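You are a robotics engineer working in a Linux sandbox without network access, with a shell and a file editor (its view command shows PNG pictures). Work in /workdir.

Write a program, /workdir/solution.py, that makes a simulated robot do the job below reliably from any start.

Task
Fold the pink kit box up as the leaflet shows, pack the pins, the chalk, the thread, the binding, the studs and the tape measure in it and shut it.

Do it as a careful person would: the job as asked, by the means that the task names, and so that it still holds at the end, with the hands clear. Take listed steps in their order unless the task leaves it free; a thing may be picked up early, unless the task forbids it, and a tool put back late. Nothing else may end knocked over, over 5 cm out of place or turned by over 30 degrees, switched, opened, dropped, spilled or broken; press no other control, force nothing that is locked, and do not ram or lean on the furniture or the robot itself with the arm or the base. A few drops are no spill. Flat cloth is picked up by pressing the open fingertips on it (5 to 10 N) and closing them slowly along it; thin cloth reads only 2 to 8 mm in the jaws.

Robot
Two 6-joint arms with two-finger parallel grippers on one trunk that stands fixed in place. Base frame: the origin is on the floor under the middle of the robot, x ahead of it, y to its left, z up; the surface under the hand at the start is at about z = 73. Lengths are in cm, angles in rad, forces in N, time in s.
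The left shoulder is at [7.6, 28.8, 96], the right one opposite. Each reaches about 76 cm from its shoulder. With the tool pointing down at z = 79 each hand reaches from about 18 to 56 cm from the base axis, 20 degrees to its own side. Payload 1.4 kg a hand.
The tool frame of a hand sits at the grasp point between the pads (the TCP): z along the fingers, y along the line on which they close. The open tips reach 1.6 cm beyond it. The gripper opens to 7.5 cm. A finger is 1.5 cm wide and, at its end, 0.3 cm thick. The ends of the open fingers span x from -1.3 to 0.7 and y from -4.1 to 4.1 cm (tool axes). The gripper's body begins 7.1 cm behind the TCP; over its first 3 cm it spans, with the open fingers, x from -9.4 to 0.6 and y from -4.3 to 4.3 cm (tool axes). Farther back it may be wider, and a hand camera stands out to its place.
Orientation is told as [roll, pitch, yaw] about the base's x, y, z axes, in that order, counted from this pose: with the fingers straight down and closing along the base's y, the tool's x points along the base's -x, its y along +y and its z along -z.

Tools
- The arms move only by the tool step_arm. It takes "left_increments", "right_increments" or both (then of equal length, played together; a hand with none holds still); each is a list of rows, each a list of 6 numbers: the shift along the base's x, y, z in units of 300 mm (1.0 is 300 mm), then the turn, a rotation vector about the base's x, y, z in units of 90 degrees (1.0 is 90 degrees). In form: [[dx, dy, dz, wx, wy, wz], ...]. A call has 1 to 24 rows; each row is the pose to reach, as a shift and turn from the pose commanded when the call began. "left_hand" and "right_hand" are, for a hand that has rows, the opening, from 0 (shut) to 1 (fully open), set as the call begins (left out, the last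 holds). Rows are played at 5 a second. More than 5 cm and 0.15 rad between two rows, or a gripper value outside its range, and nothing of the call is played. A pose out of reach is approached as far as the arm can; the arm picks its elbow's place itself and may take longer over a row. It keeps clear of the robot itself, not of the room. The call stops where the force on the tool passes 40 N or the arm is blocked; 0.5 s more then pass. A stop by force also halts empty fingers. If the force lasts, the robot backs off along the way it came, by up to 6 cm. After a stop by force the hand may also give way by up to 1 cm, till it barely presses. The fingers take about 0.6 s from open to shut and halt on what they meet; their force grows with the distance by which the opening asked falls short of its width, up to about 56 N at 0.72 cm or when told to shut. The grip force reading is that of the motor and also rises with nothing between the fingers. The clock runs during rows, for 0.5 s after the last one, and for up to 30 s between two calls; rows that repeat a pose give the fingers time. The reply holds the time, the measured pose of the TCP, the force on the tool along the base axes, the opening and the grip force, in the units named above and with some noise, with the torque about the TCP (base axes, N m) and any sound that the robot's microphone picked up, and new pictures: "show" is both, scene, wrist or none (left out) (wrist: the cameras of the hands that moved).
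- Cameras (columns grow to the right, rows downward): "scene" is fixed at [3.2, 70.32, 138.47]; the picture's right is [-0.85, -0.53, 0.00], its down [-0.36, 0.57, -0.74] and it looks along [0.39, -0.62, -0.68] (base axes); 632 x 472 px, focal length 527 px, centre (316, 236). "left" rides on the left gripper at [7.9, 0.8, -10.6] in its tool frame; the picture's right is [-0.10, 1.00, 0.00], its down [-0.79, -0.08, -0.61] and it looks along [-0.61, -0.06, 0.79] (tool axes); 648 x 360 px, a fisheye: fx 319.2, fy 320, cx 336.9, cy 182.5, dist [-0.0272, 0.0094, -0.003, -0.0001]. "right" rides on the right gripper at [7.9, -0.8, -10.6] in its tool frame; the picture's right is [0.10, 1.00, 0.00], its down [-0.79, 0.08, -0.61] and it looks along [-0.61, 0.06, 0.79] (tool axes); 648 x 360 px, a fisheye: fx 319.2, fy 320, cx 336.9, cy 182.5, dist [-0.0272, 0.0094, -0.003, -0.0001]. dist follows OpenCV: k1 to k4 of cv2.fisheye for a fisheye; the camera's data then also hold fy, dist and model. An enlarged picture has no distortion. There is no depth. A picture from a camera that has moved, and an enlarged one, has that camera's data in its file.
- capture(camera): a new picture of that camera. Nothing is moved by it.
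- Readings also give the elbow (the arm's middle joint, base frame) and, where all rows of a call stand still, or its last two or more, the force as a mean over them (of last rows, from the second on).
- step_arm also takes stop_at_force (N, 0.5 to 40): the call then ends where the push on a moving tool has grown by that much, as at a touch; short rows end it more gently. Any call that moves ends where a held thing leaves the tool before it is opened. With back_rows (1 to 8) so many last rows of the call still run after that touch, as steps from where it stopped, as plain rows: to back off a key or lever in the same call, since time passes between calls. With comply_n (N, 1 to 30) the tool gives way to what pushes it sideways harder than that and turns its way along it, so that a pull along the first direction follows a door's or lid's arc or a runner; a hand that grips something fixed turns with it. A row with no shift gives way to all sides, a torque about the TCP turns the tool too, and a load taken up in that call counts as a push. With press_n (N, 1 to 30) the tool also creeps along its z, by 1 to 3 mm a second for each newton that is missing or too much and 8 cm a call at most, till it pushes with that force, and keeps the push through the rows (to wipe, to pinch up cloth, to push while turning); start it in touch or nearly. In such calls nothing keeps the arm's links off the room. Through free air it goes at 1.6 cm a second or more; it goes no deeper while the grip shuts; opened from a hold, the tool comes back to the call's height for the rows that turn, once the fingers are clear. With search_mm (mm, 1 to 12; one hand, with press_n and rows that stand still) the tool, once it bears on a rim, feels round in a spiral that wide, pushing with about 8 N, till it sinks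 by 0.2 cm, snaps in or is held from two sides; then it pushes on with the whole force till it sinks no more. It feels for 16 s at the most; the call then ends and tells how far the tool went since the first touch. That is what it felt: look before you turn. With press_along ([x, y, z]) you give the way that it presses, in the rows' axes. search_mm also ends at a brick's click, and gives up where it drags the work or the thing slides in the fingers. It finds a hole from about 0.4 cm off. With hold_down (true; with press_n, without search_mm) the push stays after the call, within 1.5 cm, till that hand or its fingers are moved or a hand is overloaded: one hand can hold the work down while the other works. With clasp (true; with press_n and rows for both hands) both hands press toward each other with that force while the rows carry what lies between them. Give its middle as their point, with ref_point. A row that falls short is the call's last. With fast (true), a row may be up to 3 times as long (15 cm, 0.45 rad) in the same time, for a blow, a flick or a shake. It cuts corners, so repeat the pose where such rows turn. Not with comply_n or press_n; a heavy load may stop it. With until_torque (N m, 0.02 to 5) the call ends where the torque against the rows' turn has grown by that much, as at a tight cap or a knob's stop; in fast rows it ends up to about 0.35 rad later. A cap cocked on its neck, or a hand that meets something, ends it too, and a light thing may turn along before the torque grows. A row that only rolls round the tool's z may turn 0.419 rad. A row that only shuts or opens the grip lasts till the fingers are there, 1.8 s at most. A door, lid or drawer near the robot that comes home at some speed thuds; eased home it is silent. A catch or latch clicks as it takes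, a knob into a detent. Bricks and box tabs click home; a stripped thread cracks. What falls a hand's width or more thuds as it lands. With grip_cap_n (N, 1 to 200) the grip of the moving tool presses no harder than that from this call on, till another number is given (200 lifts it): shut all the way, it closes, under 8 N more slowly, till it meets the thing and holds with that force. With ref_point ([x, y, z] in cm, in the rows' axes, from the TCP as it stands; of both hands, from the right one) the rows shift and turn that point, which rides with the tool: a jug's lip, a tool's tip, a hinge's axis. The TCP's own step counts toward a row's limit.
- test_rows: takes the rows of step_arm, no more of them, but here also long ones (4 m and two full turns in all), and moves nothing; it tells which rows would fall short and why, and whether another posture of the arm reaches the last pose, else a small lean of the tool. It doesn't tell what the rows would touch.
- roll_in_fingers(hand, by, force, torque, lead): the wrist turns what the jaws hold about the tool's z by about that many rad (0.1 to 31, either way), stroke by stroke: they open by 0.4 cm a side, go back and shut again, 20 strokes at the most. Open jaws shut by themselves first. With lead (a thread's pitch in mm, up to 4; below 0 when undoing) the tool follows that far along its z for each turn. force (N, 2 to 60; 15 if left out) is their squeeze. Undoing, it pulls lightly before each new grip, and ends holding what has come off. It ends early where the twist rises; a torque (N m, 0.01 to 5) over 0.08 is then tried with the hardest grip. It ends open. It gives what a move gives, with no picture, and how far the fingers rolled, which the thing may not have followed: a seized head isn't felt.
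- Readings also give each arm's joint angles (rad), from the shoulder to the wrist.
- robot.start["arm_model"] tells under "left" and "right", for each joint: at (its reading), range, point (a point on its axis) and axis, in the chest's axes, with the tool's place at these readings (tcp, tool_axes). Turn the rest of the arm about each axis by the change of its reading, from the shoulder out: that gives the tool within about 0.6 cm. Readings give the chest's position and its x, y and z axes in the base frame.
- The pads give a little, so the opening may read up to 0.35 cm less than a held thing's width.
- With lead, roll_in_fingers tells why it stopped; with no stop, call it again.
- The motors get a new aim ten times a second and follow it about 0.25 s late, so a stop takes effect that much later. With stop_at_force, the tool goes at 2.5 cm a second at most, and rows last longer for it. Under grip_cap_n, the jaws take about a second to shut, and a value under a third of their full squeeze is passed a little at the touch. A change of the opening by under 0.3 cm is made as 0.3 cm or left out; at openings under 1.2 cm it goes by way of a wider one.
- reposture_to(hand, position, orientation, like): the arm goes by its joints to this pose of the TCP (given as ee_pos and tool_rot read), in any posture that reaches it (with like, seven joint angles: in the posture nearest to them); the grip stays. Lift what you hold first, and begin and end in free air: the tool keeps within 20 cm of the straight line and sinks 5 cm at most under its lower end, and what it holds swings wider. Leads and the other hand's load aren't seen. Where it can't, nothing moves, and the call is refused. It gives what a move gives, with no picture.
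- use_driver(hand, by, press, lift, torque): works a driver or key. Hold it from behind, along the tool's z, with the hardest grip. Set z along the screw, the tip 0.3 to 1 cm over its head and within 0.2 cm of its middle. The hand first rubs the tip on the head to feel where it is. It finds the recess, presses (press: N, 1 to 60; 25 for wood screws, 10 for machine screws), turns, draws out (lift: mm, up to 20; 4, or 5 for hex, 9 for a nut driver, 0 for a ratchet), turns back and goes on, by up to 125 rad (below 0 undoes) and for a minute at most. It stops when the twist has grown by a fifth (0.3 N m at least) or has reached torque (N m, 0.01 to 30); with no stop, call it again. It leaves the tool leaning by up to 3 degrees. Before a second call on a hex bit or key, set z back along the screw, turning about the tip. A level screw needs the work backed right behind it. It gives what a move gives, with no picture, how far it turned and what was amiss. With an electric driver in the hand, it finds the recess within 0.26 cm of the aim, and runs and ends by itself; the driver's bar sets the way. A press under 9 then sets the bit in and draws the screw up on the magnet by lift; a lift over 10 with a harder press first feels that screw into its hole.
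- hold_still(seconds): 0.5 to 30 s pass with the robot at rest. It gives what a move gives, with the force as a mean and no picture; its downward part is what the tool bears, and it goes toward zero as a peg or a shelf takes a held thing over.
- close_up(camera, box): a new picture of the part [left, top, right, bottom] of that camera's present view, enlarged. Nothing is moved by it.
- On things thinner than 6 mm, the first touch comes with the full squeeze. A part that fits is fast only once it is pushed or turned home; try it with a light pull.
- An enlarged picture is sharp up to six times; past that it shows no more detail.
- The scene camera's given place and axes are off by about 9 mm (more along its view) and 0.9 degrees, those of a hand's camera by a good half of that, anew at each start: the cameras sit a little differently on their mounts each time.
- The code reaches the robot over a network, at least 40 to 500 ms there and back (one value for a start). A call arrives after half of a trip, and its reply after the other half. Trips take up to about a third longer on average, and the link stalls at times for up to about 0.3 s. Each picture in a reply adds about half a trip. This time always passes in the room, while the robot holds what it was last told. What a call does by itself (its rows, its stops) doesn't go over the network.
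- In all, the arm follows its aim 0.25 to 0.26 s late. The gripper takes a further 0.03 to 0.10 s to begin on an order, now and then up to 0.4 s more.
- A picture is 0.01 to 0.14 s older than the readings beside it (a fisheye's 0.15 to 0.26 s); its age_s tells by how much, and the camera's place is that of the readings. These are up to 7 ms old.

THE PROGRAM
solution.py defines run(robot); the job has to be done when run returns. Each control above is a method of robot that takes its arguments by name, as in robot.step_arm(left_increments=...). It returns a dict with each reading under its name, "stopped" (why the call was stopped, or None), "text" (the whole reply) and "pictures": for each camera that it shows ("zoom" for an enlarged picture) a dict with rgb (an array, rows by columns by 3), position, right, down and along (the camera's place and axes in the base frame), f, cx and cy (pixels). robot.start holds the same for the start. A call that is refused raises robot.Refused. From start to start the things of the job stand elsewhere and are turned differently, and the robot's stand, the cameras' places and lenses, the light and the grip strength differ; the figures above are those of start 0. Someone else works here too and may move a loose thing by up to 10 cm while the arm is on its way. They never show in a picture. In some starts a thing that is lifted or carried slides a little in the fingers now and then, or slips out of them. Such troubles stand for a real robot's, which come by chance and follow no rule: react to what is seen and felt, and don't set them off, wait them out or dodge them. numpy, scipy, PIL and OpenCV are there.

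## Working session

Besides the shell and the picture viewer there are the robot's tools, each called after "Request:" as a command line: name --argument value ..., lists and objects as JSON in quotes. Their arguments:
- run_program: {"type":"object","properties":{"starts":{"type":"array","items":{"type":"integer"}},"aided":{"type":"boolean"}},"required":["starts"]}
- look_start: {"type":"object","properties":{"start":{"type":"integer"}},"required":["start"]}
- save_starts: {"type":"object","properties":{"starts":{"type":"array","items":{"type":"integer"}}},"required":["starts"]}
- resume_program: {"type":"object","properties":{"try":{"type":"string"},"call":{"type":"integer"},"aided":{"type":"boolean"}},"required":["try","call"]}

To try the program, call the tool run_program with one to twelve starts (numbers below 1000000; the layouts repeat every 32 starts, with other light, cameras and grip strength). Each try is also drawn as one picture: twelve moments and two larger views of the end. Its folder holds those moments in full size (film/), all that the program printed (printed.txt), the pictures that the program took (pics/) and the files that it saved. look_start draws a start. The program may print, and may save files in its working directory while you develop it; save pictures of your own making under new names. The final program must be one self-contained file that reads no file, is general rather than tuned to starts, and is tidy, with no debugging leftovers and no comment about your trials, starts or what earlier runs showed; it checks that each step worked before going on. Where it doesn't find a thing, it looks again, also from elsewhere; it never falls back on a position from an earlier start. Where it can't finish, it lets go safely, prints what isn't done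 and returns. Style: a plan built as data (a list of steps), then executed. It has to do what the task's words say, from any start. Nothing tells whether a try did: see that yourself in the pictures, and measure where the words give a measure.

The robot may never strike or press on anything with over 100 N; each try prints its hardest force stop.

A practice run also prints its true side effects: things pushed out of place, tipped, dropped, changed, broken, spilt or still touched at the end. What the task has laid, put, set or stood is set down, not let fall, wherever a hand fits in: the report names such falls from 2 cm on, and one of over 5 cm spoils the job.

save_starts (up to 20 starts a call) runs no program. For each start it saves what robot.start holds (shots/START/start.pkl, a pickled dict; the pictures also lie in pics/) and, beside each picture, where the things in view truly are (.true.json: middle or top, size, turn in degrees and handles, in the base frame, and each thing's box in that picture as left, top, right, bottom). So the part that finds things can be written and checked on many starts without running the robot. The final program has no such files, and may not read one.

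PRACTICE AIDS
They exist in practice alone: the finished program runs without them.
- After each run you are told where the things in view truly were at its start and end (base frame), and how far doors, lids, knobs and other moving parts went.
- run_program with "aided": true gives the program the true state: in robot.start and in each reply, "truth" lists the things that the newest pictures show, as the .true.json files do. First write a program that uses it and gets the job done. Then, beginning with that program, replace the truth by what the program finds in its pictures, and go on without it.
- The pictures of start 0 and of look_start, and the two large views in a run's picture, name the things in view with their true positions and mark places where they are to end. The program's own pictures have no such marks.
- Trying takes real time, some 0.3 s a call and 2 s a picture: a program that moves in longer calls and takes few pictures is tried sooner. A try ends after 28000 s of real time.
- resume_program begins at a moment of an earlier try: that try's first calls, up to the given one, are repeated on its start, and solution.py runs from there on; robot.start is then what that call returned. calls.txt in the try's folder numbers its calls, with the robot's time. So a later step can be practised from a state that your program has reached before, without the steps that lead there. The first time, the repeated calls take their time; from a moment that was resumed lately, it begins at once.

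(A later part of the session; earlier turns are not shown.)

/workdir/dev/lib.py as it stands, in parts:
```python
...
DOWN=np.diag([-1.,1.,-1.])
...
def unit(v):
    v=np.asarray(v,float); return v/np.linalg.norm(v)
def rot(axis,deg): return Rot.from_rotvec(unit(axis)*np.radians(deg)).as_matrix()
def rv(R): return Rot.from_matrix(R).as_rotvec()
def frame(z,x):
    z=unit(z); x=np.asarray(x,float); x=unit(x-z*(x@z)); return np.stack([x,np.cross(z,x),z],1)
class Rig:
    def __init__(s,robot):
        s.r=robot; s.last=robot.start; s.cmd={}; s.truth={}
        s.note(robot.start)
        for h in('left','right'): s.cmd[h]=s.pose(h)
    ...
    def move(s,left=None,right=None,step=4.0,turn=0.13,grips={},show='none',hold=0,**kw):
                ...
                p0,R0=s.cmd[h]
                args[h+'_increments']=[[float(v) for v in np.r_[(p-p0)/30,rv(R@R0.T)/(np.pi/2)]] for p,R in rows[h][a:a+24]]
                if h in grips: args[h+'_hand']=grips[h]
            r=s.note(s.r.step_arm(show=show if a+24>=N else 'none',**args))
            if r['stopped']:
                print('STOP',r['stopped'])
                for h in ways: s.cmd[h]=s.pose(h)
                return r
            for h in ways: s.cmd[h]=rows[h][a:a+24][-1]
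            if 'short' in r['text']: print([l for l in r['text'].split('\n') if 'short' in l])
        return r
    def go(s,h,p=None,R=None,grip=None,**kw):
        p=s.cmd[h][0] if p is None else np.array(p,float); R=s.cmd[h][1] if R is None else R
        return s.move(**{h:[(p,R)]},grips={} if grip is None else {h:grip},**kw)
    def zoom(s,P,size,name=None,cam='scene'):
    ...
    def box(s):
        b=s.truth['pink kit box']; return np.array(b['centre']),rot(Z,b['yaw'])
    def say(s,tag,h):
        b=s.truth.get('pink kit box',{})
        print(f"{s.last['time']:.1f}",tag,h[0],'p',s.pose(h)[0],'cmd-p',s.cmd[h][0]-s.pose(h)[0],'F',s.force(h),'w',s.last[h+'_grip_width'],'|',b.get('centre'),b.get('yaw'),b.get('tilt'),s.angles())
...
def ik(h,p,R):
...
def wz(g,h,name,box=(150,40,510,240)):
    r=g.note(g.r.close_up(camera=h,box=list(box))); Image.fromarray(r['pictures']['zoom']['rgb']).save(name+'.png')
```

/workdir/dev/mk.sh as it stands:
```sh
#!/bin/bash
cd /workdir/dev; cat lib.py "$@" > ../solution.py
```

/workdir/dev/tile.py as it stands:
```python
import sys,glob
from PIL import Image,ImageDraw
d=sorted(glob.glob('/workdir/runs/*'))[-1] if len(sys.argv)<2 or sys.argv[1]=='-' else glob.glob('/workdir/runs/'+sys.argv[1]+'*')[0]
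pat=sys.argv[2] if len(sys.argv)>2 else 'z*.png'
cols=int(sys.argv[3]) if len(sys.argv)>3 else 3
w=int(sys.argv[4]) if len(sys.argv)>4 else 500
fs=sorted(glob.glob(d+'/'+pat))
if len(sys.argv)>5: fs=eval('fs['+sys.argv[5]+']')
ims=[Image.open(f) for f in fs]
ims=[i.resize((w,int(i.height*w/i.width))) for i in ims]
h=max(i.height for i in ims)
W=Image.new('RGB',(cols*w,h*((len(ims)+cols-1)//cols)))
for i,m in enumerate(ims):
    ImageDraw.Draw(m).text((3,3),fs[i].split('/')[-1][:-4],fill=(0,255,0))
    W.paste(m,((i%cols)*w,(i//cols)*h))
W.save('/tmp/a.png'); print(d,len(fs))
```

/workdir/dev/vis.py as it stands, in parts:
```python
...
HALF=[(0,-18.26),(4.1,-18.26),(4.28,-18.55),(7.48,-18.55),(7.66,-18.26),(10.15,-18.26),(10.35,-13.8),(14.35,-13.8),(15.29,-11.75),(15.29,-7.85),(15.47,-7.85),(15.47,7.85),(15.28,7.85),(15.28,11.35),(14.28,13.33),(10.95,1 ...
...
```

View /tmp/a.png

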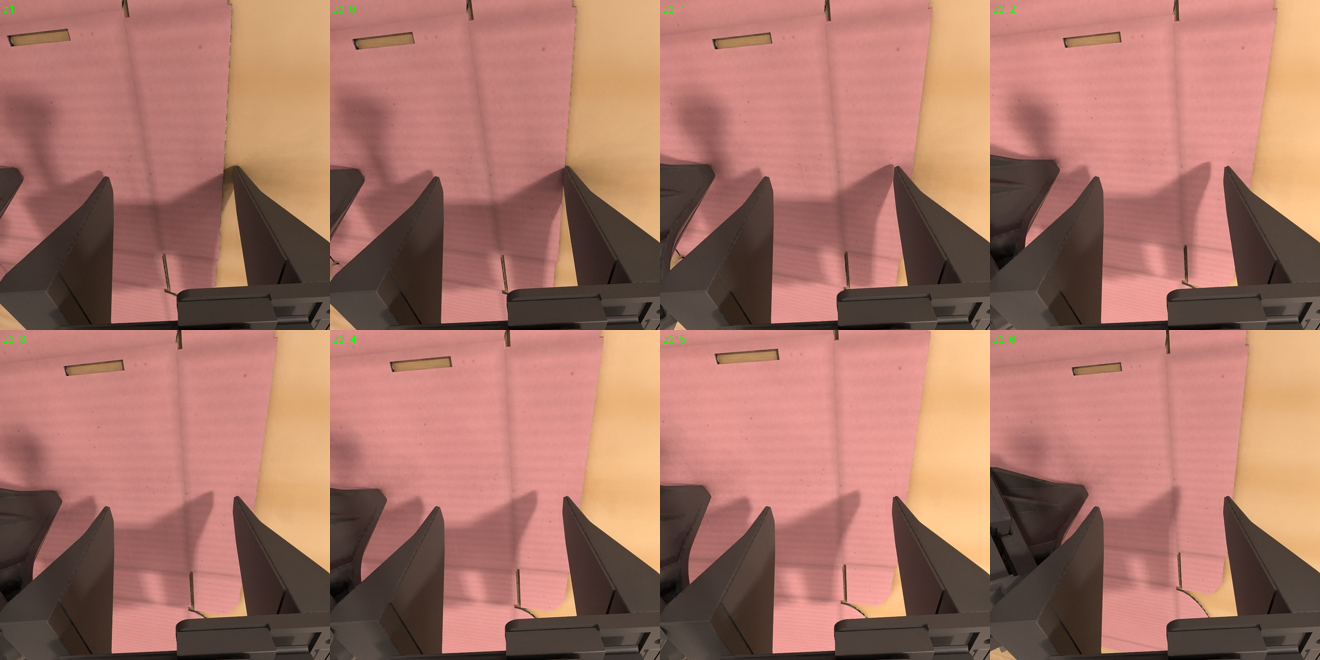

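```bash
cd /workdir/dev; cat > e3.py <<'E'
def run(robot):
    g=Rig(robot); c,B=g.box(); c[2]=73.0
    W=lambda x,y,z:c+B@[x,y,z]
    Rr=rot(Z,55)@rot([0,1,0],-15)@DOWN
    t=np.radians(15)
    Rl=frame(B@[np.sin(t),0,-np.cos(t)],B@[0,-1,0])
    T=lambda x,y,z:W(x,y,z)-Rl@[0,3.75,1.6]
    g.move(left=[(T(-18,0,10),Rl)],right=[(W(8,0,8),Rr)],grips={'left':1,'right':0})
    g.go('right',W(8,0,3),hold=2)
    g.go('right',W(8,0,-1.8),hold=1,step=.5);  g.say('hold','right')
    c,B=g.box(); c[2]=73.0
    g.go('left',T(-16.5,0,2),hold=2)
    g.go('left',T(-16.5,0,-.2),hold=3,step=.5)
    for x in (-14.5,-13): g.go('left',T(x,0,-.2),hold=3,step=.4); g.say('in','left')
    wz(g,'left','z1')
    for i,(x,z) in enumerate(((-13,.3),(-13,.8),(-13,1.4),(-13,2),(-12,3),(-10.5,3.3),(-9,3),(-15,5))):
        g.go('left',T(x,0,z),hold=3,step=.25); wz(g,'left',f'z2_{i}'); g.say('fold','left')
E
./mk.sh e3.py
```

```text
(no output)
```

Request:
run_program --starts '[28]' --aided true

```text
start 28: the program ran to its end; ended at 39 s after 25 calls; force stops 0; side effects: kit box is still touched; picture: runs/009_start28/film.png
truly, at the start (base frame, cm): pink kit box middle [32.7, 8.0, 73.1], turned -87.0 degrees; pins middle [40.3, -15.1, 74.8], turned -32.0 degrees; pink kit box inside top [32.9, 8.1, 73.3], turned -87.0 degrees; chalk middle [42.8, -28.0, 74.7], turned -42.0 degrees; thread middle [29.7, -29.7, 74.8], turned -28.0 degrees; binding middle [37.5, -35.3, 74.8], turned -39.0 degrees; studs middle [48.1, -20.7, 74.8], turned -36.0 degrees; tape measure middle [35.2, -22.5, 74.8], turned -36.0 degrees; pink kit box front wall middle [22.2, 7.4, 73.1], turned to -0.0 degrees (shut 90.0, open 0.0); pink kit box right front ear middle [22.8, -5.6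, 73.1], turned to -0.0 degrees (shut 90.0, open 0.0); small work board middle [38.9, -25.2, 73.4], turned -36.0 degrees; pink kit box right side middle [33.5, -5.0, 73.1], turned to 0.0 degrees (shut 90.0, open 0.0); pink kit box wall top middle [19.4, 7.3, 73.1], turned to -0.0 degrees (shut 90.0, open 0.0); pink kit box inner wall middle [16.7, 7.1, 73.1], turned to -0.0 degrees (shut 90.0, open 0.0); pink kit box back wall middle [43.3, 8.7, 73.1], turned to -0.0 degrees (shut 90.0, open 0.0); pink kit box right back ear middle [44.0, -4.4, 73.1], turned to 0.0 degrees (shut 90.0, open 0.0)
truly, at the end (base frame, cm): pink kit box middle [32.8, 8.1, 73.1], turned -87.0 degrees; pins middle [40.3, -15.1, 74.8], turned -32.0 degrees; pink kit box inside top [32.9, 8.1, 73.3], turned -87.0 degrees; chalk middle [42.8, -28.0, 74.7], turned -42.0 degrees; thread middle [29.7, -29.7, 74.8], turned -28.0 degrees; binding middle [37.5, -35.3, 74.8], turned -39.0 degrees; studs middle [48.1, -20.7, 74.8], turned -36.0 degrees; tape measure middle [35.2, -22.5, 74.8], turned -36.0 degrees; pink kit box right side middle [33.5, -4.9, 73.1], turned to 0.1 degrees (shut 90.0, open 0.0); pink kit box left side middle [32.0, 21.1, 73.2], turned to 0.3 degrees (shut 90.0, open 0.0); pink kit box right back ear middle [44.0, -4.3, 73.2], turned to 0.1 degrees (shut 90.0, open 0.0); pink kit box right front ear middle [22.8, -5.6, 73.2], turned to 0.0 degrees (shut 90.0, open 0.0); pink kit box left back ear middle [42.5, 21.7, 73.2], turned to 0.0 degrees (shut 90.0, open 0.0); pink kit box left front ear middle [21.3, 20.5, 73.2], turned to -0.0 degrees (shut 90.0, open 0.0); pink kit box front wall middle [22.2, 7.5, 73.2], turned to 0.0 degrees (shut 90.0, open 0.0); pink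 kit box back wall middle [43.3, 8.7, 73.1], turned to 0.1 degrees (shut 90.0, open 0.0)
truly, parts that move: pink kit box front wall turns from 90 (shut) to 0 (open) degrees: -0 at the start, -0 to -0 on the way, 0 at the end; pink kit box right front ear turns from 90 (shut) to 0 (open) degrees: -0 at the start, -0 to -0 on the way, 0 at the end; pink kit box right side turns from 90 (shut) to 0 (open) degrees: 0 at the start, 0 to 0.1 on the way, 0.1 at the end; pink kit box wall top turns from 90 (shut) to 0 (open) degrees: -0 at the start, -0 to -0 on the way, -0 at the end; pink kit box inner wall turns from 90 (shut) to 0 (open) degrees: -0 at the start, -0 to -0 on the way, -0 at the end; pink kit box back wall turns from 90 (shut) to 0 (open) degrees: -0 at the start, -0 to 0.1 on the way, 0.1 at the end; pink kit box right back ear turns from 90 (shut) to 0 (open) degrees: 0 at the start, 0 to 0.1 on the way, 0.1 at the end; pink kit box left side turns from 90 (shut) to 0 (open) degrees: 0 at the start, 0 to 7.3 on the way, 0.3 at the end
6.4 hold r p [33.08  0.12 74.85] cmd-p [ 0.04 -0.11 -3.65] F [-6.8 -6.4 22.5] w 0.0 | [32.7, 8.0, 73.1] -87.0 0 
12.6 in l p [32.   19.99 75.46] cmd-p [ 0.11 -0.71 -0.14] F [-1.3   2.28  2.37] w 7.5 | [32.7, 8.1, 73.1] -87.0 0 
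14.7 in l p [32.05 19.72 75.29] cmd-p [ 0.14 -1.94  0.03] F [-1.83  6.09  3.91] w 7.5 | [32.7, 8.1, 73.1] -87.0 0 
16.7 fold l p [32.06 19.7  75.37] cmd-p [ 0.13 -1.92  0.45] F [-0.87  6.19 -0.92] w 7.5 | [32.7, 8.1, 73.1] -87.0 0 ls=1
18.7 fold l p [32.07 19.71 75.54] cmd-p [ 0.12 -1.93  0.78] F [ 0.49  5.28 -2.54] w 7.5 | [32.7, 8.1, 73.1] -87.0 0 ls=2
20.9 fold l p [32.06 19.69 75.98] cmd-p [ 0.13 -1.91  0.94] F [ 1.25  3.76 -3.42] w 7.5 | [32.7, 8.1, 73.1] -87.0 0 ls=7
23.1 fold l p [32.1  18.08 77.26] cmd-p [ 0.09 -0.3   0.26] F [ 0.89 -0.34 -2.14] w 7.5 | [32.7, 8.1, 73.1] -87.0 0 
25.9 fold l p [32.14 17.09 78.2 ] cmd-p [ 0.1  -0.31  0.32] F [-0.12  0.59 -1.24] w 7.5 | [32.7, 8.1, 73.1] -87.0 0 
28.9 fold l p [32.12 15.67 78.57] cmd-p [ 0.2  -0.39  0.25] F [ 0.31  0.61 -1.16] w 7.5 | [32.8, 8.1, 73.1] -87.0 0 
31.8 fold l p [32.33 14.01 78.55] cmd-p [ 0.07 -0.23 -0.03] F [-1.84  1.31  0.95] w 7.5 | [32.8, 8.1, 73.1] -87.0 0 
39.3 fold l p [32.16 19.83 80.36] cmd-p [-0.08 -0.05  0.16] F [-0.13 -0.47 -0.76] w 7.5 | [32.8, 8.1, 73.1] -87.0 0
```

```bash
cd /workdir/dev; python3 tile.py - 'z*.png' 5 280
```

```text
/workdir/runs/009_start28 9
```

View /tmp/a.png

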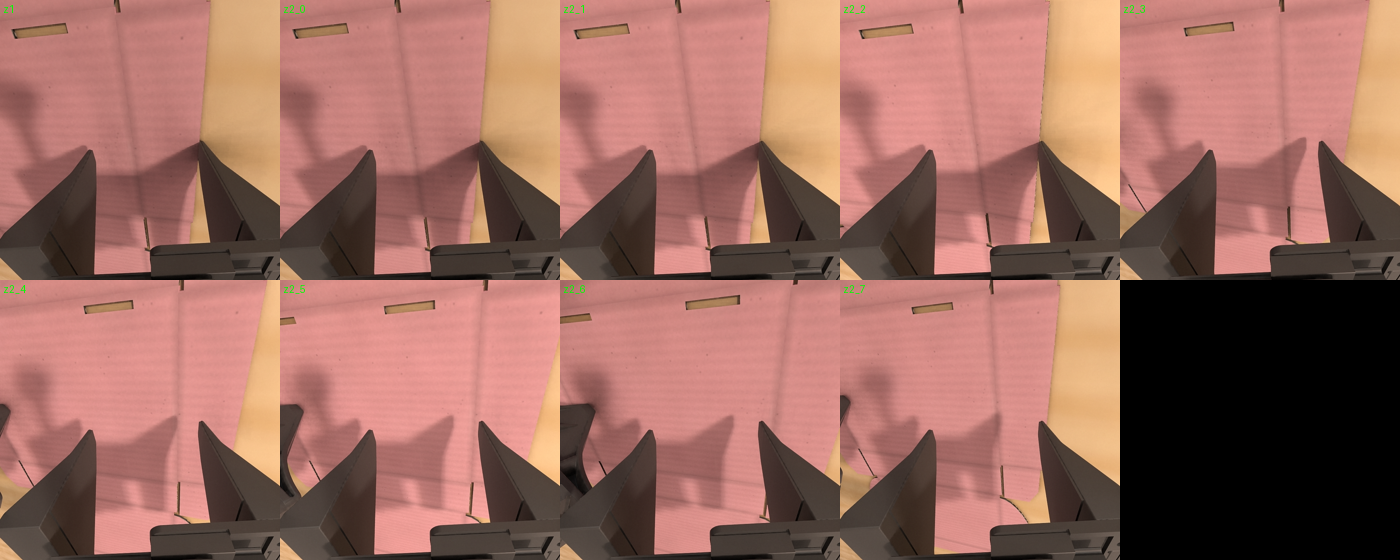

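```bash
cd /workdir/dev
cat >> lib.py <<'E'
def chain(h,q):
    sg=1 if h=='left' else -1
    a=-sg*q[0]; e=np.array([np.cos(a),np.sin(a),0]); n=np.cross(Z,e)
    d=lambda t:e*np.cos(t)+Z*np.sin(t)
    up=np.pi/2-q[1]; fo=up+.24-q[2]; pu=fo-.24-q[3]; b=sg*(q[4]-np.pi/2); r=-sg*q[5]
    P1=np.array([6,30*sg,96.]); P2=P1+2*e; P3=P2+26.4*d(up); P4=P3+25.22*d(fo); u=d(pu); P5=P4+7.4*u
    z=u*np.cos(b)+n*np.sin(b); x0=np.cross(n,u); y0=np.cross(z,x0); x=x0*np.cos(r)+y0*np.sin(r)
    R=np.stack([x,np.cross(z,x),z],1); p=P5+16.65*z+4.35*x
    return p,R,np.array([P1,P2,P3,P4,P5,P5]),np.array([-sg*Z,n,n,n,-sg*x0,-sg*z])
def jac(h,q,at=None):
    p,R,P,A=chain(h,q); p=p if at is None else at
    return np.vstack([np.cross(A,(p-P)/100).T,A.T])
E
python3 - <<'E'
s=open('/workdir/dev/lib.py').read()
s=s.replace("""            for h in ways: s.cmd[h]=rows[h][a:a+24][-1]
""","""            for h in ways: s.cmd[h]=rows[h][a:a+24][-1]
            s.log.append((dict(s.cmd),{k:v for k,v in r.items() if k not in('pictures','text')})); pickle.dump(s.log,open('log.pkl','wb'))
""").replace("s.truth={}\n","s.truth={}; s.log=[]\n")
open('/workdir/dev/lib.py','w').write(s)
E
python3 - <<'E'
import sys; sys.path.insert(0,'/workdir/dev')
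from lib import *
for h in('left','right'):
    q=np.array([.3,.5,1.4,1.,1.9,.7]); p,R,P,A=chain(h,q); print(ik(h,p,R)-q)
    J=jac(h,q)
    for i in range(6):
        d=np.zeros(6); d[i]=1e-5; p2,R2,_,_=chain(h,q+d); print(abs(np.r_[(p2-p)/100,rv(R2@R.T)]/1e-5-J[:,i]).max().round(4),end=' ')
E
cat > e4.py <<'E'
def run(robot):
    g=Rig(robot); c,B=g.box(); c[2]=73.0
    for h,p,R in(('left',np.array([35,35,75.]),rot(Z,20)@rot([1,0,0],15)@DOWN),('right',np.array([28,-5,75.]),rot(Z,55)@rot([0,1,0],-15)@DOWN)):
        g.go(h,p+[0,0,5],R,grip=0); g.go(h,p+[0,0,1]); g.go(h,p-[0,0,2],step=.5,hold=3)
        for d in([1,0,-2],[0,1,-3],[-1,0,-3],[0,-1,-3]):
            for w in([1,0,0],[0,1,0],[0,0,1]):
                g.go(h,p+d,rot(w,5*(d[0]+d[1]))@R,step=.5,hold=4)
        g.go(h,p+[0,0,10],R)
E
./mk.sh e4.py
```

```text
[ 0. -0.  0.  0.  0.  0.]
0.0 0.0 0.0 0.0 0.0 0.0 [ 0. -0.  0.  0.  0.  0.]
0.0 0.0 0.0 0.0 0.0 0.0 
```

Request:
run_program --starts '[28]'

```text
start 28: the program crashed; ended at 0 s after 0 calls; force stops 0; side effects: none; picture: runs/010_start28/film.png
truly, at the start (base frame, cm): pink kit box middle [32.7, 8.0, 73.1], turned -87.0 degrees; pins middle [40.3, -15.1, 74.8], turned -32.0 degrees; pink kit box inside top [32.9, 8.1, 73.3], turned -87.0 degrees; chalk middle [42.8, -28.0, 74.7], turned -42.0 degrees; thread middle [29.7, -29.7, 74.8], turned -28.0 degrees; binding middle [37.5, -35.3, 74.8], turned -39.0 degrees; studs middle [48.1, -20.7, 74.8], turned -36.0 degrees; tape measure middle [35.2, -22.5, 74.8], turned -36.0 degrees; pink kit box front wall middle [22.2, 7.4, 73.1], turned to -0.0 degrees (shut 90.0, open 0.0); pink kit box right front ear middle [22.8, -5.6, 73.1], turned to -0.0 degrees (shut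 90.0, open 0.0); small work board middle [38.9, -25.2, 73.4], turned -36.0 degrees; pink kit box right side middle [33.5, -5.0, 73.1], turned to 0.0 degrees (shut 90.0, open 0.0); pink kit box wall top middle [19.4, 7.3, 73.1], turned to -0.0 degrees (shut 90.0, open 0.0); pink kit box inner wall middle [16.7, 7.1, 73.1], turned to -0.0 degrees (shut 90.0, open 0.0); pink kit box back wall middle [43.3, 8.7, 73.1], turned to -0.0 degrees (shut 90.0, open 0.0); pink kit box right back ear middle [44.0, -4.4, 73.1], turned to 0.0 degrees (shut 90.0, open 0.0)
truly, at the end (base frame, cm): pink kit box middle [32.7, 8.0, 73.1], turned -87.0 degrees; pins middle [40.3, -15.1, 74.8], turned -32.0 degrees; pink kit box inside top [32.9, 8.1, 73.3], turned -87.0 degrees; chalk middle [42.8, -28.0, 74.7], turned -42.0 degrees; thread middle [29.7, -29.7, 74.8], turned -28.0 degrees; binding middle [37.5, -35.3, 74.8], turned -39.0 degrees; studs middle [48.1, -20.7, 74.8], turned -36.0 degrees; tape measure middle [35.2, -22.5, 74.8], turned -36.0 degrees; pink kit box front wall middle [22.2, 7.4, 73.1], turned to -0.0 degrees (shut 90.0, open 0.0); pink kit box right front ear middle [22.8, -5.6, 73.1], turned to -0.0 degrees (shut 90.0, open 0.0); small work board middle [38.9, -25.2, 73.4], turned -36.0 degrees; pink kit box right side middle [33.5, -5.0, 73.1], turned to 0.0 degrees (shut 90.0, open 0.0); pink kit box wall top middle [19.4, 7.3, 73.1], turned to -0.0 degrees (shut 90.0, open 0.0); pink kit box inner wall middle [16.7, 7.1, 73.1], turned to -0.0 degrees (shut 90.0, open 0.0); pink kit box back wall middle [43.3, 8.7, 73.1], turned to -0.0 degrees (shut 90.0, open 0.0); pink kit box right back ear middle [44.0, -4.4, 73.1], turned to 0.0 degrees (shut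 90.0, open 0.0)
truly, parts that move: pink kit box front wall turns from 90 (shut) to 0 (open) degrees: -0 at the start, -0 to -0 on the way, -0 at the end; pink kit box right front ear turns from 90 (shut) to 0 (open) degrees: -0 at the start, -0 to -0 on the way, -0 at the end; pink kit box right side turns from 90 (shut) to 0 (open) degrees: 0 at the start, 0 to 0 on the way, 0 at the end; pink kit box wall top turns from 90 (shut) to 0 (open) degrees: -0 at the start, -0 to -0 on the way, -0 at the end; pink kit box inner wall turns from 90 (shut) to 0 (open) degrees: -0 at the start, -0 to -0 on the way, -0 at the end; pink kit box back wall turns from 90 (shut) to 0 (open) degrees: -0 at the start, -0 to -0 on the way, -0 at the end; pink kit box right back ear turns from 90 (shut) to 0 (open) degrees: 0 at the start, 0 to 0 on the way, 0 at the end
Traceback (most recent call last):
  File "solution.py", line 107, in run
    g=Rig(robot); c,B=g.box(); c[2]=73.0
                      ~~~~~^^
  File "solution.py", line 73, in box
    b=s.truth['pink kit box']; return np.array(b['centre']),rot(Z,b['yaw'])
      ~~~~~~~^^^^^^^^^^^^^^^^
KeyError: 'pink kit box'
```

```bash
cd /workdir/dev; cat > r4.py <<'E'
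from lib import *
import glob
d=sorted(glob.glob('/workdir/runs/*'))[-1]
log=pickle.load(open(d+'/log.pkl','rb'))
for h in('left','right'):
    D,T=[],[]
    for cmd,r in log:
        if h+'_mean force' not in r: continue
        q=np.delete(r[h+'_joint angles'],2); qc=ik(h,*cmd[h]); F=np.r_[r[h+'_mean force'],r[h+'_moment']]
        D.append(qc-q); T.append(-jac(h,q).T@F)
    D,T=np.array(D),np.array(T)
    for j in range(6):
        A=np.c_[D[:,j],np.ones(len(D))]; k=np.linalg.lstsq(A,T[:,j],rcond=None)[0]; print(h,j,'k,b',k,'rms',(A@k-T[:,j]).std().round(3),'range',T[:,j].min().round(2),T[:,j].max().round(2))
E
python3 r4.py
```

```text
Traceback (most recent call last):
  File "/workdir/dev/r4.py", line 4, in <module>
    log=pickle.load(open(d+'/log.pkl','rb'))
                    ~~~~^^^^^^^^^^^^^^^^^^^
FileNotFoundError: [Errno 2] No such file or directory: '/workdir/runs/010_start28/log.pkl'
```

Request:
run_program --starts '[28]' --aided true

```text
start 28: the program ran to its end; ended at 56 s after 32 calls; force stops 0; side effects: none; picture: runs/011_start28/film.png
truly, at the start (base frame, cm): pink kit box middle [32.7, 8.0, 73.1], turned -87.0 degrees; pins middle [40.3, -15.1, 74.8], turned -32.0 degrees; pink kit box inside top [32.9, 8.1, 73.3], turned -87.0 degrees; chalk middle [42.8, -28.0, 74.7], turned -42.0 degrees; thread middle [29.7, -29.7, 74.8], turned -28.0 degrees; binding middle [37.5, -35.3, 74.8], turned -39.0 degrees; studs middle [48.1, -20.7, 74.8], turned -36.0 degrees; tape measure middle [35.2, -22.5, 74.8], turned -36.0 degrees; pink kit box front wall middle [22.2, 7.4, 73.1], turned to -0.0 degrees (shut 90.0, open 0.0); pink kit box right front ear middle [22.8, -5.6, 73.1], turned to -0.0 degrees (shut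 90.0, open 0.0); small work board middle [38.9, -25.2, 73.4], turned -36.0 degrees; pink kit box right side middle [33.5, -5.0, 73.1], turned to 0.0 degrees (shut 90.0, open 0.0); pink kit box wall top middle [19.4, 7.3, 73.1], turned to -0.0 degrees (shut 90.0, open 0.0); pink kit box inner wall middle [16.7, 7.1, 73.1], turned to -0.0 degrees (shut 90.0, open 0.0); pink kit box back wall middle [43.3, 8.7, 73.1], turned to -0.0 degrees (shut 90.0, open 0.0); pink kit box right back ear middle [44.0, -4.4, 73.1], turned to 0.0 degrees (shut 90.0, open 0.0)
truly, at the end (base frame, cm): pink kit box middle [32.7, 8.0, 73.2], turned -87.0 degrees; pins middle [40.3, -15.1, 74.8], turned -32.0 degrees; pink kit box inside top [32.9, 8.0, 73.3], turned -87.0 degrees; chalk middle [42.8, -28.0, 74.7], turned -42.0 degrees; thread middle [29.7, -29.7, 74.8], turned -28.0 degrees; binding middle [37.5, -35.3, 74.8], turned -39.0 degrees; studs middle [48.1, -20.7, 74.8], turned -36.0 degrees; tape measure middle [35.2, -22.5, 74.8], turned -36.0 degrees; pink kit box right front ear middle [22.8, -5.6, 73.2], turned to 0.4 degrees (shut 90.0, open 0.0); pink kit box right side middle [33.5, -5.0, 73.1], turned to -0.0 degrees (shut 90.0, open 0.0); pink kit box front wall middle [22.2, 7.4, 73.2], turned to 0.1 degrees (shut 90.0, open 0.0); pink kit box left side middle [32.0, 21.1, 73.2], turned to -0.0 degrees (shut 90.0, open 0.0); pink kit box wall top middle [19.4, 7.2, 73.2], turned to -0.0 degrees (shut 90.0, open 0.0); pink kit box left back ear middle [42.5, 21.7, 73.2], turned to -0.0 degrees (shut 90.0, open 0.0); pink kit box right back ear middle [44.0, -4.4, 73.2], turned to 0.1 degrees (shut 90.0, open 0.0); pink kit box inner wall middle [16.7, 7.1, 73.2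], turned to -0.0 degrees (shut 90.0, open 0.0)
truly, parts that move: pink kit box front wall turns from 90 (shut) to 0 (open) degrees: -0 at the start, -0 to 0.1 on the way, 0.1 at the end; pink kit box right front ear turns from 90 (shut) to 0 (open) degrees: -0 at the start, -0 to 0.4 on the way, 0.4 at the end; pink kit box right side turns from 90 (shut) to 0 (open) degrees: 0 at the start, -0.1 to 0 on the way, -0 at the end; pink kit box wall top turns from 90 (shut) to 0 (open) degrees: -0 at the start, -0 to -0 on the way, -0 at the end; pink kit box inner wall turns from 90 (shut) to 0 (open) degrees: -0 at the start, -0 to -0 on the way, -0 at the end; pink kit box back wall turns from 90 (shut) to 0 (open) degrees: -0 at the start, -0 to -0 on the way, -0 at the end; pink kit box right back ear turns from 90 (shut) to 0 (open) degrees: 0 at the start, 0 to 0.1 on the way, 0.1 at the end; pink kit box left side turns from 90 (shut) to 0 (open) degrees: 0 at the start, 0 to 0 on the way, -0 at the end
```

```bash
cd /workdir/dev; python3 r4.py
```

```text
left 0 k,b [65.77 -0.23] rms 0.166 range -1.52 0.16
left 1 k,b [99.79 -1.4 ] rms 0.566 range -0.22 5.53
left 2 k,b [45.21  0.73] rms 0.555 range -0.56 3.16
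left 3 k,b [10.4   0.03] rms 0.414 range -1.52 0.33
left 4 k,b [9.79 0.01] rms 0.106 range -0.45 0.35
left 5 k,b [5.69 0.  ] rms 0.061 range -0.04 0.23
right 0 k,b [74.26  0.02] rms 0.134 range -0.82 0.65
right 1 k,b [74.51  0.3 ] rms 0.38 range -0.06 7.37
right 2 k,b [65.23 -0.14] rms 0.298 range -0.06 2.46
right 3 k,b [ 8.89 -0.05] rms 0.303 range -1.79 0.08
right 4 k,b [11.27  0.01] rms 0.071 range -0.33 0.43
right 5 k,b [ 6.43 -0.01] rms 0.034 range -0.15 0.09
```

```bash
cd /workdir/dev; cat >> lib.py <<'E'
KP=np.array([80,80,80,10,10,10.])
def lean(h,p,R,at,F):
    q=ik(h,p,R); return chain(h,q+jac(h,q,at)[:3].T@np.array(F,float)/KP)[:2]
E
cat > e5.py <<'E'
def run(robot):
    g=Rig(robot); c,B=g.box(); c[2]=73.0; h='left'
    W=lambda x,y,z:c+B@[x,y,z]
    def P(x,z,deg,w,F=0):
        t=np.radians(deg); R=frame(B@[np.sin(t),0,-np.cos(t)],B@[0,-1,0]); at=W(x,0,z)
        return lean(h,at-R@[0,-w/2,1.6],R,at,[0,0,-F])
    w=6.2
    g.move(left=[P(-9.9,3,4,w)],right=[(np.array([25,-35,100.]),DOWN)],grips={'left':w/7.5},hold=2)
    g.move(left=[P(-9.9,.3,4,w),P(-9.9,.3,4,w,20)],step=.4,hold=3); g.say('down',h); print(g.last['left_moment'],g.last['left_tool_rot'])
    wz(g,h,'z0')
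    g.move(left=[P(-9.9,.3,4,5.6,20)],step=.4,hold=6,grips={h:0},grip_cap_n=8); g.say('squeeze',h); print(g.last['left_grasp_force'])
    wz(g,h,'z1')
    for i,d in enumerate((0,-4,-8,-12,-16,-22,-30)):
        w=g.last['left_grip_width']
        g.move(left=[P(-9.9,.3,d,w,20)],step=.4,turn=.02,hold=3); wz(g,h,f'z2_{i}'); g.say(f'roll {d}',h); print(g.last['left_grasp_force'],g.last['left_tool_rot'])
    g.move(left=[P(-9.9,8,-30,w)],hold=5,grips={h:1}); wz(g,h,f'z3'); g.say(f'end',h)
E
./mk.sh e5.py
```

```text
(no output)
```

Request:
run_program --starts '[28]' --aided true

```text
start 28: the program ran to its end; ended at 28 s after 21 calls; force stops 0; side effects: none; picture: runs/012_start28/film.png
truly, at the start (base frame, cm): pink kit box middle [32.7, 8.0, 73.1], turned -87.0 degrees; pins middle [40.3, -15.1, 74.8], turned -32.0 degrees; pink kit box inside top [32.9, 8.1, 73.3], turned -87.0 degrees; chalk middle [42.8, -28.0, 74.7], turned -42.0 degrees; thread middle [29.7, -29.7, 74.8], turned -28.0 degrees; binding middle [37.5, -35.3, 74.8], turned -39.0 degrees; studs middle [48.1, -20.7, 74.8], turned -36.0 degrees; tape measure middle [35.2, -22.5, 74.8], turned -36.0 degrees; pink kit box front wall middle [22.2, 7.4, 73.1], turned to -0.0 degrees (shut 90.0, open 0.0); pink kit box right front ear middle [22.8, -5.6, 73.1], turned to -0.0 degrees (shut 90.0, open 0.0); small work board middle [38.9, -25.2, 73.4], turned -36.0 degrees; pink kit box right side middle [33.5, -5.0, 73.1], turned to 0.0 degrees (shut 90.0, open 0.0); pink kit box wall top middle [19.4, 7.3, 73.1], turned to -0.0 degrees (shut 90.0, open 0.0); pink kit box inner wall middle [16.7, 7.1, 73.1], turned to -0.0 degrees (shut 90.0, open 0.0); pink kit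 box back wall middle [43.3, 8.7, 73.1], turned to -0.0 degrees (shut 90.0, open 0.0); pink kit box right back ear middle [44.0, -4.4, 73.1], turned to 0.0 degrees (shut 90.0, open 0.0)
truly, at the end (base frame, cm): pink kit box middle [32.7, 7.5, 73.2], turned -86.0 degrees; pins middle [40.3, -15.1, 74.8], turned -32.0 degrees; pink kit box inside top [32.9, 7.5, 73.3], turned -86.0 degrees; chalk middle [42.8, -28.0, 74.7], turned -42.0 degrees; thread middle [29.7, -29.7, 74.8], turned -28.0 degrees; binding middle [37.5, -35.3, 74.8], turned -39.0 degrees; studs middle [48.1, -20.7, 74.8], turned -36.0 degrees; tape measure middle [35.2, -22.5, 74.8], turned -36.0 degrees; pink kit box left side middle [31.7, 20.5, 73.6], turned to 9.6 degrees (shut 90.0, open 0.0); pink kit box left back ear middle [42.2, 21.2, 73.6], turned to 0.1 degrees (shut 90.0, open 0.0); pink kit box left front ear middle [21.0, 19.6, 73.5], turned to 0.0 degrees (shut 90.0, open 0.0); pink kit box back wall middle [43.2, 8.3, 73.2], turned to -0.0 degrees (shut 90.0, open 0.0); pink kit box front wall middle [22.1, 6.7, 73.2], turned to 0.0 degrees (shut 90.0, open 0.0); pink kit box wall top middle [19.4, 6.5, 73.2], turned to -0.0 degrees (shut 90.0, open 0.0); pink kit box inner wall middle [16.7, 6.3, 73.2], turned to -0.0 degrees (shut 90.0, open 0.0); pink kit box left lid wing middle [52.7, 21.0, 73.2], turned to 0.0 degrees (shut 90.0, open 0.0)
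truly, parts that move: pink kit box front wall turns from 90 (shut) to 0 (open) degrees: -0 at the start, -0 to -0 on the way, 0 at the end; pink kit box right front ear turns from 90 (shut) to 0 (open) degrees: -0 at the start, -0 to -0 on the way, -0 at the end; pink kit box right side turns from 90 (shut) to 0 (open) degrees: 0 at the start, 0 to 0 on the way, 0 at the end; pink kit box wall top turns from 90 (shut) to 0 (open) degrees: -0 at the start, -0 to -0 on the way, -0 at the end; pink kit box inner wall turns from 90 (shut) to 0 (open) degrees: -0 at the start, -0 to -0 on the way, -0 at the end; pink kit box back wall turns from 90 (shut) to 0 (open) degrees: -0 at the start, -0 to 0.1 on the way, -0 at the end; pink kit box right back ear turns from 90 (shut) to 0 (open) degrees: 0 at the start, 0 to 0 on the way, 0 at the end; pink kit box left side turns from 90 (shut) to 0 (open) degrees: 0 at the start, 0 to 32.3 on the way, 9.6 at the end
6.8 down l p [32.18 21.26 74.59] cmd-p [-1.27  1.99 -2.25] F [-1.1  -4.19 19.15] w 6.14 | [32.7, 8.0, 73.1] -87.0 0 
[0.52, -0.03, -0.04] [-0.035, -0.011, 0.054]
9.2 squeeze l p [32.16 21.54 74.52] cmd-p [-1.22  1.34 -2.17] F [ 0.15 -1.   18.54] w 4.77 | [32.6, 8.4, 73.1] -87.0 0 
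4.8
11.4 roll 0 l p [32.13 21.38 74.67] cmd-p [-0.97  0.48 -2.13] F [-1.07  4.   18.45] w 4.39 | [32.6, 8.4, 73.1] -87.0 0 ls=3
10.6 [0.042, -0.005, 0.047]
13.6 roll -4 l p [32.16 21.17 74.9 ] cmd-p [-0.75 -0.1  -2.27] F [ 0.31  3.58 18.05] w 4.39 | [32.6, 8.4, 73.1] -87.0 0 ls=7
9.9 [0.106, -0.007, 0.049]
15.8 roll -8 l p [32.19 20.95 75.06] cmd-p [-0.51 -0.47 -2.39] F [-0.78  4.11 18.44] w 4.39 | [32.6, 8.4, 73.1] -87.0 0 ls=11
10.4 [0.173, -0.008, 0.049]
17.9 roll -12 l p [32.2  20.71 75.21] cmd-p [-0.23 -0.85 -2.57] F [-0.62  4.48 18.14] w 4.39 | [32.6, 8.4, 73.1] -87.0 0 ls=15
10.1 [0.234, -0.011, 0.051]
20.1 roll -16 l p [32.25 20.51 75.36] cmd-p [ 0.02 -1.31 -2.82] F [-1.07  4.34 18.23] w 4.38 | [32.6, 8.4, 73.1] -87.0 0 ls=19
9.7 [0.3, -0.007, 0.052]
22.5 roll -22 l p [32.27 20.15 75.54] cmd-p [ 0.47 -1.98 -3.29] F [-1.76  4.56 19.42] w 4.38 | [32.6, 8.4, 73.1] -87.0 0 ls=25
9.5 [0.405, -0.009, 0.054]
25.1 roll -30 l p [32.3  19.71 75.71] cmd-p [ 1.03 -2.9  -4.09] F [-1.59  4.47 19.86] w 4.38 | [32.6, 8.4, 73.1] -87.0 0 ls=32
9.8 [0.534, -0.009, 0.056]
28.0 end l p [31.95 19.42 83.16] cmd-p [ 0.17 -0.44  0.32] F [ 0.84 -0.26 -1.18] w 7.48 | [32.7, 7.5, 73.2] -86.0 0 ls=10
```

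```bash
cd /workdir/dev; python3 tile.py - 'z*.png' 5 280
```

```text
/workdir/runs/012_start28 10
```

View /tmp/a.png

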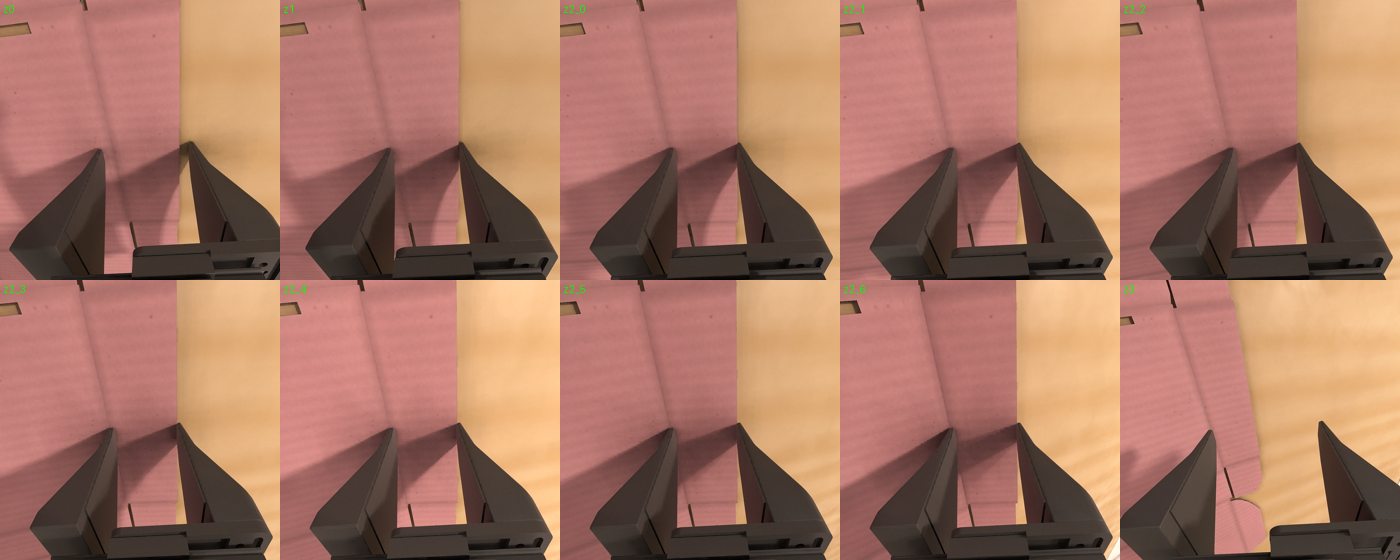

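```bash
cd /workdir/dev
cat >> lib.py <<'E'
class Crease:
    def __init__(s,h,o,out,cam):
        s.h,s.o,s.out,s.cam=h,np.array(o,float),unit(out),unit(cam)
    def R(s,t):
        t=np.radians(t); return frame(-Z*np.cos(t)-s.out*np.sin(t),s.cam)
    def P(s,u,v,t,off=0,F=0):
        R=s.R(t); at=s.o+s.out*u+Z*v; y=R[:,1]*np.sign(R[:,1]@s.out)
        return lean(s.h,at-y*off-1.6*R[:,2],R,at,[0,0,-F])
def pinch(g,k,L,roll=42):
    h=k.h; w=min(7.5,L+1.4)
    g.move(**{h:[k.P(-.7,4,4,-w/2)]},grips={h:w/7.5},hold=1)
    g.move(**{h:[k.P(-.7,1.2,4,-w/2),k.P(-.7,.3,4,-w/2),k.P(-.7,.3,4,-w/2,20)]},step=.6,hold=1)
    g.move(**{h:[k.P(-.5,.3,4,-L/2,20)]},step=.4,hold=5,grips={h:0},grip_cap_n=8); g.say('squeeze',h)
    g.move(**{h:[k.P(-.2,.3,t,-L/2,20) for t in range(0,-roll-1,-3)]},hold=1); g.say('rolled',h)
    g.move(**{h:[k.P(-.2,.3,-roll,-L/2-.8,15)]},hold=3,grips={h:(L+1.5)/7.5}); g.say('let',h)
def facefold(g,k,L,to,t0=38,r=1.5):
    h=k.h
    def Q(t,F=0,r=r): a=np.radians(90-t); return k.P(r*np.cos(a),.15+r*np.sin(a),t,0,F)
    g.move(**{h:[k.P(3,5,0),Q(t0,r=L+2)]})
    g.move(**{h:[Q(t0,r=L+2)]},grips={h:.6},hold=1)
    g.move(**{h:[Q(t0,r=r+.6)]},step=1,hold=1); g.say('straddle',h)
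    g.move(**{h:[Q(t0)]},grips={h:0},grip_cap_n=20,hold=6); g.say('grip',h)
    g.move(**{h:[Q(t,2) for t in np.linspace(t0,90-to,16)]},hold=1); g.say('over',h)
    g.move(**{h:[Q(t,2) for t in np.linspace(90-to,0,5)]},hold=1); g.say('back',h)
    g.move(**{h:[Q(0)]},grips={h:.6},hold=2); g.say('open',h)
    g.move(**{h:[Q(0,r=L+3)]}); g.say('clear',h)
E
cat > e6.py <<'E'
def run(robot):
    g=Rig(robot); c,B=g.box(); c[2]=73.0
    g.go('right',[25,-35,100.],DOWN)
    k=Crease('left',c+B@[-10.65,0,0],B@[-1,0,0],B@[0,-1,0])
    pinch(g,k,4.82); g.zoom(c+B@[-8,0,0],35,'z0'); g.say('z','left')
    facefold(g,k,4.82,118); g.zoom(c+B@[-8,0,0],35,'z1'); g.say('z','left')
    robot.hold_still(seconds=20); g.zoom(c+B@[-8,0,0],35); g.say('z','left')
    g.go('left',[28,32,95],DOWN)
    c,B=g.box(); c[2]=73.0
    k=Crease('right',c+B@[10.65,0,0],B@[1,0,0],B@[0,-1,0])
    pinch(g,k,4.82); g.zoom(c+B@[8,0,0],35,'z2'); g.say('z','right')
    facefold(g,k,4.82,125); g.zoom(c+B@[8,0,0],35,'z3'); g.say('z','right')
E
./mk.sh e6.py
```

```text
(no output)
```

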